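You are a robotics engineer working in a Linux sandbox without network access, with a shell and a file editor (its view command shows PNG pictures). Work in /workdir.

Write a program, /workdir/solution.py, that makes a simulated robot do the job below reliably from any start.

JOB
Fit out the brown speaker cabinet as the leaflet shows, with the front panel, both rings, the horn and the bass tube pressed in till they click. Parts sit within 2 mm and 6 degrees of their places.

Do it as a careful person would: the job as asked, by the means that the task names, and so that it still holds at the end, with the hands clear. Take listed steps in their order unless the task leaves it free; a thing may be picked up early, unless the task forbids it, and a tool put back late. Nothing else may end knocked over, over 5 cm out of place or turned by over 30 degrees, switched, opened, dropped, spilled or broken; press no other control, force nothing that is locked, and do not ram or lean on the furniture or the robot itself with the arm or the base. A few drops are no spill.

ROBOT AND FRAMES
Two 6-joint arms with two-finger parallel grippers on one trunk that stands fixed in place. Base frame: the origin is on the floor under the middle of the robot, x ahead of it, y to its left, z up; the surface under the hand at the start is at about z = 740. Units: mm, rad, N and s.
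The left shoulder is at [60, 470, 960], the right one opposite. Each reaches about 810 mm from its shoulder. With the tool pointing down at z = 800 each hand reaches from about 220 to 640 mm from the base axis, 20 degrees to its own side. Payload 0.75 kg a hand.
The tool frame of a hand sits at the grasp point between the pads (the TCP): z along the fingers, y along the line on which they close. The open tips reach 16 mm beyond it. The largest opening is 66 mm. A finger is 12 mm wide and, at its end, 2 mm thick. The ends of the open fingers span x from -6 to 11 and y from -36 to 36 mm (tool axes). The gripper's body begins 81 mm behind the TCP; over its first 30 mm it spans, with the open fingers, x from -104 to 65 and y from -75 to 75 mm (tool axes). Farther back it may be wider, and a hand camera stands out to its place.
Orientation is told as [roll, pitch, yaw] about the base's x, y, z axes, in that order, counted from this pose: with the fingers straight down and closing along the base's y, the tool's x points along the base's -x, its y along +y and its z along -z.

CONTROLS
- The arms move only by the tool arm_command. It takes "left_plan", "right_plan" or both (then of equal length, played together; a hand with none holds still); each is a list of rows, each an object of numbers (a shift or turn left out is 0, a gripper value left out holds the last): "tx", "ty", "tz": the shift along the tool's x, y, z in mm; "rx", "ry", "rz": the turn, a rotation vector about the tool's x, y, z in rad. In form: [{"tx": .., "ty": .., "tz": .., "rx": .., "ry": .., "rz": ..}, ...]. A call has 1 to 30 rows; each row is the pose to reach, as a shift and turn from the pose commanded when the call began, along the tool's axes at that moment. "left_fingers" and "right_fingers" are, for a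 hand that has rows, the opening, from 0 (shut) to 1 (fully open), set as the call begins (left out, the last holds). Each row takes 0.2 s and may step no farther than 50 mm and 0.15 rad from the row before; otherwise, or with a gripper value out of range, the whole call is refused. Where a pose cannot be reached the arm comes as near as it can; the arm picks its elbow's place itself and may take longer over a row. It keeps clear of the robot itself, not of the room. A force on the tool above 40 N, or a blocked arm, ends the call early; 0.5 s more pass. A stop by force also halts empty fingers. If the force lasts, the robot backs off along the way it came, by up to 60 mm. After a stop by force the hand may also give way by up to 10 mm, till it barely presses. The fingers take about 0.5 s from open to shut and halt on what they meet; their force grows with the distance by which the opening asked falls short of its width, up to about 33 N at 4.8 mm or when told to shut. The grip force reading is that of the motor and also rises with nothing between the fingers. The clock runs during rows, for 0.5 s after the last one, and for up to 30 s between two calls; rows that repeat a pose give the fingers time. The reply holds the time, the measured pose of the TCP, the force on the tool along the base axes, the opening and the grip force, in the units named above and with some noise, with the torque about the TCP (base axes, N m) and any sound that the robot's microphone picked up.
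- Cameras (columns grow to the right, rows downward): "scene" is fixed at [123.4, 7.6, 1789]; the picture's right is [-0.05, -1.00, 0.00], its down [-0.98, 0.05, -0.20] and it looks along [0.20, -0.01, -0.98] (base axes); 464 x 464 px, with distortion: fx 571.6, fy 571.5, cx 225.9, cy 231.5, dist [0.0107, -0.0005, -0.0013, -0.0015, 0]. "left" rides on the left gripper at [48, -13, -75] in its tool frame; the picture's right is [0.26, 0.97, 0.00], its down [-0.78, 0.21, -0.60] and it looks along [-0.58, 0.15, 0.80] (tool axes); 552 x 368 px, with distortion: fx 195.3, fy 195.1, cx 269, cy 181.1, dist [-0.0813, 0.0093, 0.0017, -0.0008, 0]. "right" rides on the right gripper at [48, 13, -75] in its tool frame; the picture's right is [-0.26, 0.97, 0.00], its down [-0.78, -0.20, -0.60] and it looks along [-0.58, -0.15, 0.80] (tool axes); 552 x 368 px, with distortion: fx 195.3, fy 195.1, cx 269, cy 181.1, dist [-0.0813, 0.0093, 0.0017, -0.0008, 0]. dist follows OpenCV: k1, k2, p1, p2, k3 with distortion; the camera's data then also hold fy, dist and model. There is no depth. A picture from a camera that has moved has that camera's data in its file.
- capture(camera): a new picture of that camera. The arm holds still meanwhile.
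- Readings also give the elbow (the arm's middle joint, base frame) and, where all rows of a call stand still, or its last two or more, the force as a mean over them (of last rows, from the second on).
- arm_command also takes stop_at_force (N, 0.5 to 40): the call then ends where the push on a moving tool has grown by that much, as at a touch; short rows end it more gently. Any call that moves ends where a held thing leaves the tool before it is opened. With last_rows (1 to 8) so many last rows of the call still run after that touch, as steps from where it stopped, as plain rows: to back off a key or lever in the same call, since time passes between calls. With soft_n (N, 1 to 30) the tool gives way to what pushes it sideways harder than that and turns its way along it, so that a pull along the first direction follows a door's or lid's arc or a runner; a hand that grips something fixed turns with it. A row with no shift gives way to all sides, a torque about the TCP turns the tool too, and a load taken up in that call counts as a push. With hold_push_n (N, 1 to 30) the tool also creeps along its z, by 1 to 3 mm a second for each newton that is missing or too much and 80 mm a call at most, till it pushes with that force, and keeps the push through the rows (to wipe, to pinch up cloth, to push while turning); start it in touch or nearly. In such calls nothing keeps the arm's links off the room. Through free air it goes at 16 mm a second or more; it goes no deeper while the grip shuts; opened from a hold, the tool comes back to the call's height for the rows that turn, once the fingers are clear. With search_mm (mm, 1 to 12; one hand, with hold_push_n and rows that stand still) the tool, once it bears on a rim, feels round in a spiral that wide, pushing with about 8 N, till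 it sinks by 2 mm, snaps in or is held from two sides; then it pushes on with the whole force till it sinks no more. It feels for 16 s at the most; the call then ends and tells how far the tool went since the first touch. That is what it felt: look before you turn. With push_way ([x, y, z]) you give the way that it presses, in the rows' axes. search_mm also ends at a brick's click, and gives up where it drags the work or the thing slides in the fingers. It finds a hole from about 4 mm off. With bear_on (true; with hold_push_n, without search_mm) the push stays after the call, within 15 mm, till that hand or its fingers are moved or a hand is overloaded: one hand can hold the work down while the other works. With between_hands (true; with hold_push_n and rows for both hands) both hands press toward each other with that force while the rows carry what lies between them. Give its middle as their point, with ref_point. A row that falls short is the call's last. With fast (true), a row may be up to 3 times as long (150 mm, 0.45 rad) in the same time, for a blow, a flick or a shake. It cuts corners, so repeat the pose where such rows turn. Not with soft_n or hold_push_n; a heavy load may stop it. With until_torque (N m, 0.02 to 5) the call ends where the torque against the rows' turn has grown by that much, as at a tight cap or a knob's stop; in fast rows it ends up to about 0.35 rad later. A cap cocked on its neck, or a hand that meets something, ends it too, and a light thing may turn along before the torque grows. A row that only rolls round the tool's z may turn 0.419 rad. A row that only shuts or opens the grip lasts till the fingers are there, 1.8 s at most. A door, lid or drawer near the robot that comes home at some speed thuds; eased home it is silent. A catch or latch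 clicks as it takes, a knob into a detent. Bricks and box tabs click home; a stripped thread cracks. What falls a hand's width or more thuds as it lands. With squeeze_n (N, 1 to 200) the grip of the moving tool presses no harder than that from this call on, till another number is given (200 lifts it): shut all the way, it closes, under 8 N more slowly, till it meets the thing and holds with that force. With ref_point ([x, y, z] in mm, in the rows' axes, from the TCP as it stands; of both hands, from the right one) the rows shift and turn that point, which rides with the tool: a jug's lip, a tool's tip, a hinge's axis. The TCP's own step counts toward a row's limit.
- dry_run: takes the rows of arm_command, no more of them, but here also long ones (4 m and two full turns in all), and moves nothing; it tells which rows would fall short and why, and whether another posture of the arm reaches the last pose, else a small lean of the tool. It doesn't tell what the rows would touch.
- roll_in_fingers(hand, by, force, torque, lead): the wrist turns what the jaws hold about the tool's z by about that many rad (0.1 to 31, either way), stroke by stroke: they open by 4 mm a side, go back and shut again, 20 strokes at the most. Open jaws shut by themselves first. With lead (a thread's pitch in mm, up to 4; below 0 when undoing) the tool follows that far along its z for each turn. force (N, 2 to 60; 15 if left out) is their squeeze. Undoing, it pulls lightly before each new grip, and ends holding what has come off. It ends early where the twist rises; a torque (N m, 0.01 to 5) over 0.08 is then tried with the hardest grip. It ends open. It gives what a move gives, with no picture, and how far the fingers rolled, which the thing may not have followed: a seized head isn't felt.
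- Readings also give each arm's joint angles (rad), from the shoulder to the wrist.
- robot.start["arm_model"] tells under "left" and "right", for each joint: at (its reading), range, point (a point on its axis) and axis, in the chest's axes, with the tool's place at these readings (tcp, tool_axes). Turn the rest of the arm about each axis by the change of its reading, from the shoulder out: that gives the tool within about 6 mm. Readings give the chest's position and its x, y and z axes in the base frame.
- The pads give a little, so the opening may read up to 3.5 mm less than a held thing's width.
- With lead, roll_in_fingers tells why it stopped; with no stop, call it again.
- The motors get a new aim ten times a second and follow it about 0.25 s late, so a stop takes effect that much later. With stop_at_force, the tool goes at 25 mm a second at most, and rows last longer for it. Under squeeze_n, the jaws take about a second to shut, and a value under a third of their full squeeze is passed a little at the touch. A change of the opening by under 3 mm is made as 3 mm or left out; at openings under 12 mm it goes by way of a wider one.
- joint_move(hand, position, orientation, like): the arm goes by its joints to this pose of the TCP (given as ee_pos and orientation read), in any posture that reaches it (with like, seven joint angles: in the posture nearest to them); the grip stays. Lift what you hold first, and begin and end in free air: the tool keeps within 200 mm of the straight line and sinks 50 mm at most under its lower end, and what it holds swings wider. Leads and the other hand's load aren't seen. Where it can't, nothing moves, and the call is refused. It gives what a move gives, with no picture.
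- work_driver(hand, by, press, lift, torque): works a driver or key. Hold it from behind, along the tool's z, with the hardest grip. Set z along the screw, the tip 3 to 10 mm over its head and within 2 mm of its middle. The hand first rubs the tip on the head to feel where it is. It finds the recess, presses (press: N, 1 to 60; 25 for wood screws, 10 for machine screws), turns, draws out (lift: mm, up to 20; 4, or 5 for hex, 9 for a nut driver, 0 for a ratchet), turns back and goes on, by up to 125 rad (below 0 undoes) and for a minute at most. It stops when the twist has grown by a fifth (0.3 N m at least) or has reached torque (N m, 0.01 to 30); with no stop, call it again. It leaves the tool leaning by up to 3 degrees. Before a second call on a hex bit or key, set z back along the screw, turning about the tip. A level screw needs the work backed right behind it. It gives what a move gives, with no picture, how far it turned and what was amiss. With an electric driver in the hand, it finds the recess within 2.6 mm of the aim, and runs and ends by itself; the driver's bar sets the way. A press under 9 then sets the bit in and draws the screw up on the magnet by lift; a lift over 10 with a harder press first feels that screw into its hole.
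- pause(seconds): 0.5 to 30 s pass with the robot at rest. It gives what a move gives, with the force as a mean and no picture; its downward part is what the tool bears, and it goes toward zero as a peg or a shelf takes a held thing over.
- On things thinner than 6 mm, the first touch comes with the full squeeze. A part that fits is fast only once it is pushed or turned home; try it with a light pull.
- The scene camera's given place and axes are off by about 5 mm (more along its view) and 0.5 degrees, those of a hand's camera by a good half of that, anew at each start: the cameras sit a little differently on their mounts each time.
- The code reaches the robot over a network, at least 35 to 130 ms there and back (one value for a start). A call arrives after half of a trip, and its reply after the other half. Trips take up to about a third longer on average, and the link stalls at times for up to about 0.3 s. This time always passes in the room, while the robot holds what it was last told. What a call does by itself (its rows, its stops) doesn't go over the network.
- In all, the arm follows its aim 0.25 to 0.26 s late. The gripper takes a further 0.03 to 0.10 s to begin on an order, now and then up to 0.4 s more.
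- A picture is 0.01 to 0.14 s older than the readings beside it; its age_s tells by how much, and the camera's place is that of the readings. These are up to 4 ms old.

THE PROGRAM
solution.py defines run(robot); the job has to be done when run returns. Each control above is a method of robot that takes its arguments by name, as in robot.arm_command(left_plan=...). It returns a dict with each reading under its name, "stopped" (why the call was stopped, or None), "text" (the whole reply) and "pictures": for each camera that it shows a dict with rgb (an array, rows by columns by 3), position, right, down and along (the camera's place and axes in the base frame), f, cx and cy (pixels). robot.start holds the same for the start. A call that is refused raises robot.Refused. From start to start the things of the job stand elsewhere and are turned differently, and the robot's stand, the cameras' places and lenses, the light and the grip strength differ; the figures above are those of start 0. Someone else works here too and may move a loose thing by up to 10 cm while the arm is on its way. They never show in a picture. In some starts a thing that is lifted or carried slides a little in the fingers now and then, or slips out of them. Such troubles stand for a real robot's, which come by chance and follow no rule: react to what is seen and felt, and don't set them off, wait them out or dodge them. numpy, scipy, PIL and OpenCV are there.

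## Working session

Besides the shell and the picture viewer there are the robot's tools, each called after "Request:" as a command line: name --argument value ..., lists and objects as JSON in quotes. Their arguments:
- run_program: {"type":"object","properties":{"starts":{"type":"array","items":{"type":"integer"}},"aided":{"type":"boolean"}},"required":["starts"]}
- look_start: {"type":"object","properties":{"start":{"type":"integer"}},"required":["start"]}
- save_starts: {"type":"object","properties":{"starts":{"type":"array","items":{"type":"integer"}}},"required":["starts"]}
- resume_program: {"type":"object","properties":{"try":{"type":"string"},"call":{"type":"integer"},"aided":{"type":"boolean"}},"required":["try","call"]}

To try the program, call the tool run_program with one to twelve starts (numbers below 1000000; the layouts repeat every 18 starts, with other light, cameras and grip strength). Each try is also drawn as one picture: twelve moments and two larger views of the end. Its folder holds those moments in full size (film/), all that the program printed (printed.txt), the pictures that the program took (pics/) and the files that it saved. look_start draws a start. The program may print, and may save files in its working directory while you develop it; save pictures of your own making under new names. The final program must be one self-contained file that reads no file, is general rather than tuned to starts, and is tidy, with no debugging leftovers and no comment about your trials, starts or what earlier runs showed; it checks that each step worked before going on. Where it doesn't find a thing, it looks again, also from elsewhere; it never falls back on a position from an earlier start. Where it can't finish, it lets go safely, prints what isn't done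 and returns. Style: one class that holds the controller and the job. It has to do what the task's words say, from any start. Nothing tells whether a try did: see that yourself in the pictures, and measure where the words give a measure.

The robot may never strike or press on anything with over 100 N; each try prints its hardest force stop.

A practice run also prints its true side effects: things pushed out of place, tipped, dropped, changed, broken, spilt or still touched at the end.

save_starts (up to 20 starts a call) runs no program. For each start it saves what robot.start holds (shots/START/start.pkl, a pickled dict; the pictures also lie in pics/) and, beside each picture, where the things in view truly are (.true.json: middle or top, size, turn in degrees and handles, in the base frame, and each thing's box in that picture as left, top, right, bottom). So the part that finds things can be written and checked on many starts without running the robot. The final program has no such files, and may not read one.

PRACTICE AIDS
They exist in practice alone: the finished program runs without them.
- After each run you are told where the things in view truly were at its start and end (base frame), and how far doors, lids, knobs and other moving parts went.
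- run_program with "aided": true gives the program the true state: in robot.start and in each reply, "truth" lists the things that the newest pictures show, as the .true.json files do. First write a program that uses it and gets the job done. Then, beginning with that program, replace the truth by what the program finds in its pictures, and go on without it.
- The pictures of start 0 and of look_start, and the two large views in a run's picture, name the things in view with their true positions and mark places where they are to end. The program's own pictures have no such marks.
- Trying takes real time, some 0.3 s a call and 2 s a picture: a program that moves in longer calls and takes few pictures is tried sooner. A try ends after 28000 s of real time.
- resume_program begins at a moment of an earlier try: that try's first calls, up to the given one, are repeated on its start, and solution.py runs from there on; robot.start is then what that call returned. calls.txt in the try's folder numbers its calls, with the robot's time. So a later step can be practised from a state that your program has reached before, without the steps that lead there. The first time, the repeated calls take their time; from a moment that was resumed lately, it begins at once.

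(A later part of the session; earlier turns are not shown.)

Request:
run_program --starts '[72,82,84,88,89,78]' --aided true

```text
start 72: the program ran to its end; ended at 405 s after 220 calls; force stops 0; side effects: none; picture: runs/049_start72/film.png
truly, at the start (base frame, mm): brown speaker cabinet middle [386.0, 8.0, 771.0], turned -84.0 degrees; green crossover board middle [288.0, 217.0, 751.0], turned -8.0 degrees; foam block middle [556.0, 309.0, 758.0], turned 2.0 degrees; cabinet brace middle [467.0, 205.0, 768.0], turned -94.0 degrees; cabinet brace middle [515.0, 202.0, 768.0], turned -94.0 degrees; woofer middle [290.0, -226.0, 756.0], turned -108.0 degrees; woofer middle [402.0, -222.0, 756.0], turned 99.0 degrees; tweeter middle [311.0, -343.0, 752.0], turned -127.0 degrees; grey front panel middle [386.0, -129.0, 748.0], turned -94.0 degrees; silver trim ring middle [305.0, 117.0, 745.0], turned -148.0 degrees; silver trim ring middle [397.0, 106.0, 745.0], turned -86.0 degrees; red tweeter horn middle [471.0, 109.0, 747.0], turned -95.0 degrees; black bass tube middle [380.0, 209.0, 754.0], turned 141.0 degrees; speaker leaflet middle [620.0, 26.0, 887.0], turned -93.0 degrees; black heat sink middle [375.0, 395.0, 758.0], turned -82.0 degrees; brace stand middle [491.0, 204.0, 748.0], turned -94.0 degrees
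truly, at the end (base frame, mm): brown speaker cabinet middle [385.0, 14.0, 771.0], turned -86.0 degrees; green crossover board middle [288.0, 217.0, 751.0], turned -8.0 degrees; foam block middle [556.0, 309.0, 758.0], turned 2.0 degrees; cabinet brace middle [319.0, 9.0, 771.0], turned -86.0 degrees; cabinet brace middle [531.0, 155.0, 746.0], turned -112.0 degrees; woofer middle [290.0, -226.0, 756.0], turned -108.0 degrees; woofer middle [402.0, -222.0, 756.0], turned 99.0 degrees; tweeter middle [311.0, -343.0, 752.0], turned -127.0 degrees; grey front panel middle [386.0, -129.0, 748.0], turned -94.0 degrees; silver trim ring middle [305.0, 117.0, 745.0], turned -148.0 degrees; silver trim ring middle [397.0, 106.0, 745.0], turned -86.0 degrees; red tweeter horn middle [471.0, 109.0, 747.0], turned -95.0 degrees; black bass tube middle [380.0, 209.0, 754.0], turned 141.0 degrees; brace stand middle [484.0, 206.0, 748.0], turned -96.0 degrees; speaker leaflet middle [620.0, 26.0, 887.0], turned -93.0 degrees; black keypad middle [418.0, -545.0, 783.0], turned -90.0 degrees
Trying again: the brace has slipped out of the fingers.
Trying again: the right hand is held up.
Trying again: the brace isn't seen in the fingers.
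Trying again: the brace isn't seen in the fingers.
Trying again: the brace has slipped out of the fingers.
Trying again: no way is found to bring the brace to its place.
Trying again: no way is found to bring the brace to its place.
Trying again: no way is found to bring the brace to its place.
 220   405s pictures 49 real 513 cpu 87 MB 289

start 82: the program ran to its end; ended at 688 s after 327 calls; force stops 0; side effects: none; picture: runs/049_start82/film.png
truly, at the start (base frame, mm): brown speaker cabinet middle [421.0, -96.0, 771.0], turned -82.0 degrees; green crossover board middle [340.0, 190.0, 751.0], turned 58.0 degrees; foam block middle [330.0, 112.0, 758.0], turned 158.0 degrees; cabinet brace middle [420.0, 134.0, 768.0], turned -109.0 degrees; cabinet brace middle [466.0, 118.0, 768.0], turned -109.0 degrees; woofer middle [622.0, -360.0, 756.0], turned 114.0 degrees; woofer middle [393.0, -287.0, 756.0], turned -110.0 degrees; tweeter middle [388.0, -360.0, 752.0], turned -69.0 degrees; grey front panel middle [401.0, -203.0, 748.0], turned -93.0 degrees; silver trim ring middle [299.0, 35.0, 745.0], turned -102.0 degrees; silver trim ring middle [389.0, 33.0, 745.0], turned -69.0 degrees; red tweeter horn middle [475.0, 47.0, 747.0], turned -75.0 degrees; black bass tube middle [291.0, 265.0, 754.0], turned -30.0 degrees; brace stand middle [443.0, 126.0, 748.0], turned -109.0 degrees; black heat sink middle [375.0, 295.0, 758.0], turned -82.0 degrees; speaker leaflet middle [631.0, -70.0, 887.0], turned -90.0 degrees
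truly, at the end (base frame, mm): brown speaker cabinet middle [421.0, -96.0, 771.0], turned -82.0 degrees; green crossover board middle [340.0, 190.0, 751.0], turned 58.0 degrees; foam block middle [330.0, 112.0, 758.0], turned 158.0 degrees; cabinet brace middle [356.0, -105.0, 771.0], turned -82.0 degrees; cabinet brace middle [453.0, -86.0, 806.0], turned 118.0 degrees; woofer middle [622.0, -360.0, 756.0], turned 114.0 degrees; woofer middle [393.0, -287.0, 756.0], turned -110.0 degrees; tweeter middle [388.0, -360.0, 752.0], turned -69.0 degrees; grey front panel middle [401.0, -203.0, 748.0], turned -93.0 degrees; silver trim ring middle [299.0, 35.0, 745.0], turned -102.0 degrees; silver trim ring middle [389.0, 33.0, 745.0], turned -69.0 degrees; red tweeter horn middle [475.0, 47.0, 747.0], turned -75.0 degrees; brace stand middle [441.0, 127.0, 748.0], turned -110.0 degrees; black keypad middle [418.0, -645.0, 783.0], turned -90.0 degrees; red front cover middle [445.0, -645.0, 780.0], turned -90.0 degrees; small phone screen middle [467.0, -645.0, 782.0], turned -90.0 degrees
Trying again: the brace has slipped out of the fingers.
Trying again: the brace isn't seen in its place.
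Trying again: the brace isn't home.
Trying again: the brace has slid in the fingers.
Trying again: the brace has slid in the fingers.
Trying again: the brace has slipped out of the fingers.
Trying again: the brace isn't home.
GAVE UP the brace can't be found
 327   688s pictures 80 real 781 cpu 106 MB 288

start 84: the program ran to its end; ended at 311 s after 143 calls; force stops 0; side effects: none; picture: runs/049_start84/film.png
truly, at the start (base frame, mm): brown speaker cabinet middle [481.0, -108.0, 771.0], turned -88.0 degrees; green crossover board middle [402.0, 191.0, 751.0], turned -170.0 degrees; foam block middle [467.0, 162.0, 758.0], turned 171.0 degrees; cabinet brace middle [547.0, 88.0, 768.0], turned -87.0 degrees; cabinet brace middle [595.0, 90.0, 768.0], turned -87.0 degrees; woofer middle [457.0, -327.0, 756.0], turned -6.0 degrees; woofer middle [546.0, -290.0, 756.0], turned -149.0 degrees; tweeter middle [648.0, -357.0, 752.0], turned -68.0 degrees; grey front panel middle [518.0, -205.0, 748.0], turned -92.0 degrees; silver trim ring middle [391.0, -12.0, 745.0], turned -1.0 degrees; silver trim ring middle [489.0, 4.0, 745.0], turned -65.0 degrees; red tweeter horn middle [570.0, -15.0, 747.0], turned -77.0 degrees; black bass tube middle [407.0, 72.0, 754.0], turned -3.0 degrees; brace stand middle [571.0, 89.0, 748.0], turned -87.0 degrees; black heat sink middle [475.0, 295.0, 758.0], turned -82.0 degrees; red fuse middle [410.0, 345.0, 756.0], turned -90.0 degrees
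truly, at the end (base frame, mm): brown speaker cabinet middle [481.0, -107.0, 771.0], turned -89.0 degrees; green crossover board middle [402.0, 191.0, 751.0], turned -170.0 degrees; foam block middle [467.0, 162.0, 758.0], turned 171.0 degrees; cabinet brace middle [415.0, -108.0, 771.0], turned -88.0 degrees; cabinet brace middle [637.0, 95.0, 746.0], turned -71.0 degrees; woofer middle [457.0, -327.0, 756.0], turned -6.0 degrees; woofer middle [546.0, -290.0, 756.0], turned -149.0 degrees; tweeter middle [648.0, -357.0, 752.0], turned -68.0 degrees; grey front panel middle [518.0, -205.0, 748.0], turned -92.0 degrees; silver trim ring middle [391.0, -12.0, 745.0], turned -1.0 degrees; silver trim ring middle [489.0, 4.0, 745.0], turned -65.0 degrees; red tweeter horn middle [570.0, -15.0, 747.0], turned -77.0 degrees; black bass tube middle [407.0, 72.0, 754.0], turned -3.0 degrees; brace stand middle [572.0, 89.0, 748.0], turned -87.0 degrees; speaker leaflet middle [723.0, -79.0, 887.0], turned -93.0 degrees; black heat sink middle [475.0, 295.0, 758.0], turned -82.0 degrees
Trying again: the brace has slipped out of the fingers.
Trying again: no way is found to bring the brace to its place.
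Trying again: no way is found to bring the brace to its place.
Trying again: no way is found to bring the brace to its place.
Trying again: no way is found to bring the brace to its place.
Trying again: no way is found to bring the brace to its place.
Trying again: no way is found to bring the brace to its place.
Trying again: no way is found to bring the brace to its place.
 143   311s pictures 34 real 416 cpu 81 MB 288

start 88: the program ran to its end; ended at 881 s after 521 calls; force stops 0; side effects: none; picture: runs/049_start88/film.png
truly, at the start (base frame, mm): brown speaker cabinet middle [479.0, -50.0, 771.0], turned -86.0 degrees; green crossover board middle [566.0, 266.0, 751.0], turned -50.0 degrees; foam block middle [436.0, 124.0, 758.0], turned 176.0 degrees; cabinet brace middle [511.0, 172.0, 768.0], turned -125.0 degrees; cabinet brace middle [550.0, 144.0, 768.0], turned -125.0 degrees; woofer middle [353.0, -336.0, 756.0], turned -159.0 degrees; woofer middle [642.0, -304.0, 756.0], turned 175.0 degrees; tweeter middle [507.0, -309.0, 752.0], turned 138.0 degrees; grey front panel middle [429.0, -186.0, 748.0], turned -115.0 degrees; silver trim ring middle [354.0, 66.0, 745.0], turned -69.0 degrees; silver trim ring middle [448.0, 45.0, 745.0], turned -89.0 degrees; red tweeter horn middle [530.0, 45.0, 747.0], turned 125.0 degrees; black bass tube middle [416.0, 217.0, 754.0], turned 38.0 degrees; orange scrap tray middle [495.0, -400.0, 751.0], turned -90.0 degrees; speaker leaflet middle [681.0, -20.0, 887.0], turned -90.0 degrees; corroded phone board middle [506.0, -490.0, 755.0], turned -90.0 degrees
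truly, at the end (base frame, mm): brown speaker cabinet middle [478.0, -50.0, 771.0], turned -87.0 degrees; green crossover board middle [462.0, -52.0, 769.0], turned -86.0 degrees; foam block middle [550.0, -46.0, 766.0], turned -87.0 degrees; cabinet brace middle [412.0, -54.0, 771.0], turned -86.0 degrees; cabinet brace middle [512.0, -49.0, 771.0], turned -86.0 degrees; woofer middle [353.0, -336.0, 756.0], turned -159.0 degrees; woofer middle [642.0, -304.0, 756.0], turned 175.0 degrees; tweeter middle [428.0, -268.0, 747.0], turned -2.0 degrees; grey front panel middle [478.0, -50.0, 804.0], turned -87.0 degrees; silver trim ring middle [343.0, 131.0, 745.0], turned -69.0 degrees; silver trim ring middle [448.0, 45.0, 745.0], turned -89.0 degrees; red tweeter horn middle [530.0, 45.0, 747.0], turned 125.0 degrees; black bass tube middle [416.0, 217.0, 754.0], turned 38.0 degrees; orange scrap tray middle [495.0, -400.0, 751.0], turned -90.0 degrees; corroded phone board middle [506.0, -490.0, 755.0], turned -90.0 degrees; blue board rest middle [505.0, -490.0, 746.0], turned -90.0 degrees
Trying again: the foam has slipped out of the fingers.
Trying again: the board has slipped out of the fingers.
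Trying again: the panel has slipped out of the fingers.
Trying again: the tweeter has slipped out of the fingers.
Trying again: no way is found to bring the tweeter to its place.
Trying again: no way is found to bring the tweeter to its place.
Trying again: no way is found to bring the tweeter to its place.
Trying again: no way is found to bring the tweeter to its place.
 521   881s pictures 100 real 1055 cpu 127 MB 286

start 89: the program ran to its end; ended at 1079 s after 719 calls; force stops 0; side effects: none; picture: runs/049_start89/film.png
truly, at the start (base frame, mm): brown speaker cabinet middle [378.0, -92.0, 771.0], turned -85.0 degrees; green crossover board middle [352.0, 93.0, 751.0], turned 63.0 degrees; foam block middle [317.0, 176.0, 758.0], turned -72.0 degrees; cabinet brace middle [450.0, 79.0, 768.0], turned -83.0 degrees; cabinet brace middle [498.0, 85.0, 768.0], turned -83.0 degrees; woofer middle [522.0, -320.0, 756.0], turned -86.0 degrees; woofer middle [387.0, -332.0, 756.0], turned -120.0 degrees; tweeter middle [296.0, -323.0, 752.0], turned -39.0 degrees; grey front panel middle [380.0, -234.0, 748.0], turned -97.0 degrees; silver trim ring middle [303.0, 20.0, 745.0], turned -86.0 degrees; silver trim ring middle [384.0, 14.0, 745.0], turned -80.0 degrees; red tweeter horn middle [474.0, 6.0, 747.0], turned -115.0 degrees; black bass tube middle [404.0, 211.0, 754.0], turned -26.0 degrees; speaker leaflet middle [619.0, 22.0, 887.0], turned -94.0 degrees; brace stand middle [474.0, 82.0, 748.0], turned -83.0 degrees; black heat sink middle [375.0, 295.0, 758.0], turned -82.0 degrees
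truly, at the end (base frame, mm): brown speaker cabinet middle [379.0, -93.0, 771.0], turned -86.0 degrees; woofer middle [444.0, -89.0, 804.0], turned -23.0 degrees; woofer middle [342.0, -96.0, 804.0], turned -97.0 degrees; tweeter middle [393.0, -92.0, 812.0], turned -24.0 degrees; grey front panel middle [379.0, -93.0, 804.0], turned -86.0 degrees; silver trim ring middle [342.0, -96.0, 817.0], turned -109.0 degrees; silver trim ring middle [444.0, -89.0, 817.0], turned -48.0 degrees; red tweeter horn middle [393.0, -92.0, 819.0], turned -63.0 degrees; black bass tube middle [293.0, -99.0, 798.0], turned -71.0 degrees; black keypad middle [418.0, -645.0, 783.0], turned -90.0 degrees; blue capacitor middle [305.0, 465.0, 756.0], turned -55.0 degrees; mixer chassis middle [375.0, 630.0, 764.0], turned -90.0 degrees; red front cover middle [445.0, -645.0, 780.0], turned -90.0 degrees; small phone screen middle [467.0, -645.0, 782.0], turned -90.0 degrees; blue capacitor middle [305.0, 410.0, 756.0], turned -140.0 degrees; phone holder middle [445.0, -645.0, 762.0], turned -90.0 degrees
Trying again: the panel has slipped out of the fingers.
Trying again: the tweeter has slipped out of the fingers.
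Trying again: the woofer has slipped out of the fingers.
Trying again: the woofer has slipped out of the fingers.
Trying again: the horn has slipped out of the fingers.
Trying again: the ring has slipped out of the fingers.
Trying again: the ring has slipped out of the fingers.
Trying again: the tube has slipped out of the fingers.
 719  1079s pictures 119 real 1289 cpu 135 MB 435

start 78: the program ran to its end; ended at 1140 s after 832 calls; force stops 0; side effects: none; picture: runs/049_start78/film.png
truly, at the start (base frame, mm): brown speaker cabinet middle [495.0, -159.0, 771.0], turned -92.0 degrees; green crossover board middle [448.0, 48.0, 751.0], turned 62.0 degrees; foam block middle [392.0, 144.0, 758.0], turned 161.0 degrees; cabinet brace middle [524.0, 91.0, 768.0], turned -108.0 degrees; cabinet brace middle [570.0, 76.0, 768.0], turned -108.0 degrees; woofer middle [579.0, -351.0, 756.0], turned -48.0 degrees; woofer middle [415.0, -367.0, 756.0], turned -173.0 degrees; tweeter middle [494.0, -346.0, 752.0], turned 90.0 degrees; grey front panel middle [523.0, -252.0, 748.0], turned -91.0 degrees; silver trim ring middle [394.0, -51.0, 745.0], turned -83.0 degrees; silver trim ring middle [520.0, -36.0, 745.0], turned 178.0 degrees; red tweeter horn middle [606.0, -17.0, 747.0], turned -92.0 degrees; black bass tube middle [562.0, 184.0, 754.0], turned 0.0 degrees; red fuse middle [410.0, 295.0, 756.0], turned -90.0 degrees; black heat sink middle [475.0, 245.0, 758.0], turned -82.0 degrees; fuse stand middle [410.0, 295.0, 746.0], turned -90.0 degrees
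truly, at the end (base frame, mm): brown speaker cabinet middle [496.0, -158.0, 771.0], turned -92.0 degrees; green crossover board middle [481.0, -158.0, 769.0], turned -91.0 degrees; foam block middle [569.0, -160.0, 766.0], turned 88.0 degrees; cabinet brace middle [431.0, -156.0, 771.0], turned -92.0 degrees; woofer middle [562.0, -161.0, 804.0], turned -70.0 degrees; woofer middle [460.0, -157.0, 804.0], turned -155.0 degrees; tweeter middle [510.0, -159.0, 812.0], turned 38.0 degrees; grey front panel middle [496.0, -158.0, 804.0], turned -92.0 degrees; silver trim ring middle [459.0, -157.0, 817.0], turned -117.0 degrees; silver trim ring middle [520.0, -36.0, 745.0], turned 178.0 degrees; red tweeter horn middle [510.0, -159.0, 819.0], turned -145.0 degrees; black bass tube middle [562.0, 184.0, 754.0], turned 0.0 degrees; speaker leaflet middle [722.0, -98.0, 887.0], turned -92.0 degrees; brace stand middle [543.0, 85.0, 748.0], turned -110.0 degrees; blue capacitor middle [405.0, 415.0, 756.0], turned -55.0 degrees; mixer chassis middle [475.0, 580.0, 764.0], turned -90.0 degrees
Trying again: the tweeter has slipped out of the fingers.
Trying again: the woofer has slipped out of the fingers.
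Trying again: the woofer isn't home.
Trying again: the woofer has slipped out of the fingers.
Trying again: the woofer isn't home.
Trying again: the horn has slipped out of the fingers.
Trying again: the horn isn't home.
Trying again: the ring has slipped out of the fingers.
 832  1140s pictures 144 real 1371 cpu 184 MB 304
```

```bash
cd /workdir; ls; ls runs 2>/dev/null | tail -12; wc -l src/*; cat dev/cfg.py; cat tmp/cfg.json
```

```text
dev
pics
runs
shots
solution.py
src
src_bak_2045
start0
tmp
048_start59
048_start60
048_start61
048_start62
048_start67
048_start69
049_start72
049_start78
049_start82
049_start84
049_start88
049_start89
  336 src/10_geometry.py
   36 src/15_hand.py
  166 src/20_things.py
   68 src/25_grasps.py
  287 src/30_vision.py
   88 src/35_calibration.py
  204 src/40_motion.py
  252 src/50_sight.py
  107 src/60_plan.py
  207 src/70_handling.py
   85 src/80_job.py
 1836 total
"""cfg.py until [run:call ...] [exp.py]"""
import sys,json
c={'until':int(sys.argv[1]),'state':{a.split(':')[0].split('start')[1]:'/workdir/runs/%s/state_%s.pkl'%tuple(a.split(':')) for a in sys.argv[2:] if ':' in a}}
for a in sys.argv[2:]:
    if a.endswith('.py'): c['exp']='/workdir/'+a
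json.dump(c,open('/workdir/tmp/cfg.json','w'))
{"until": 12, "state": {}, "exp": "/workdir/tmp/drop.py", "first": {"72": 0, "82": 0, "84": 1, "88": 2, "89": 4, "78": 5, "81": 2, "86": 8}}
```

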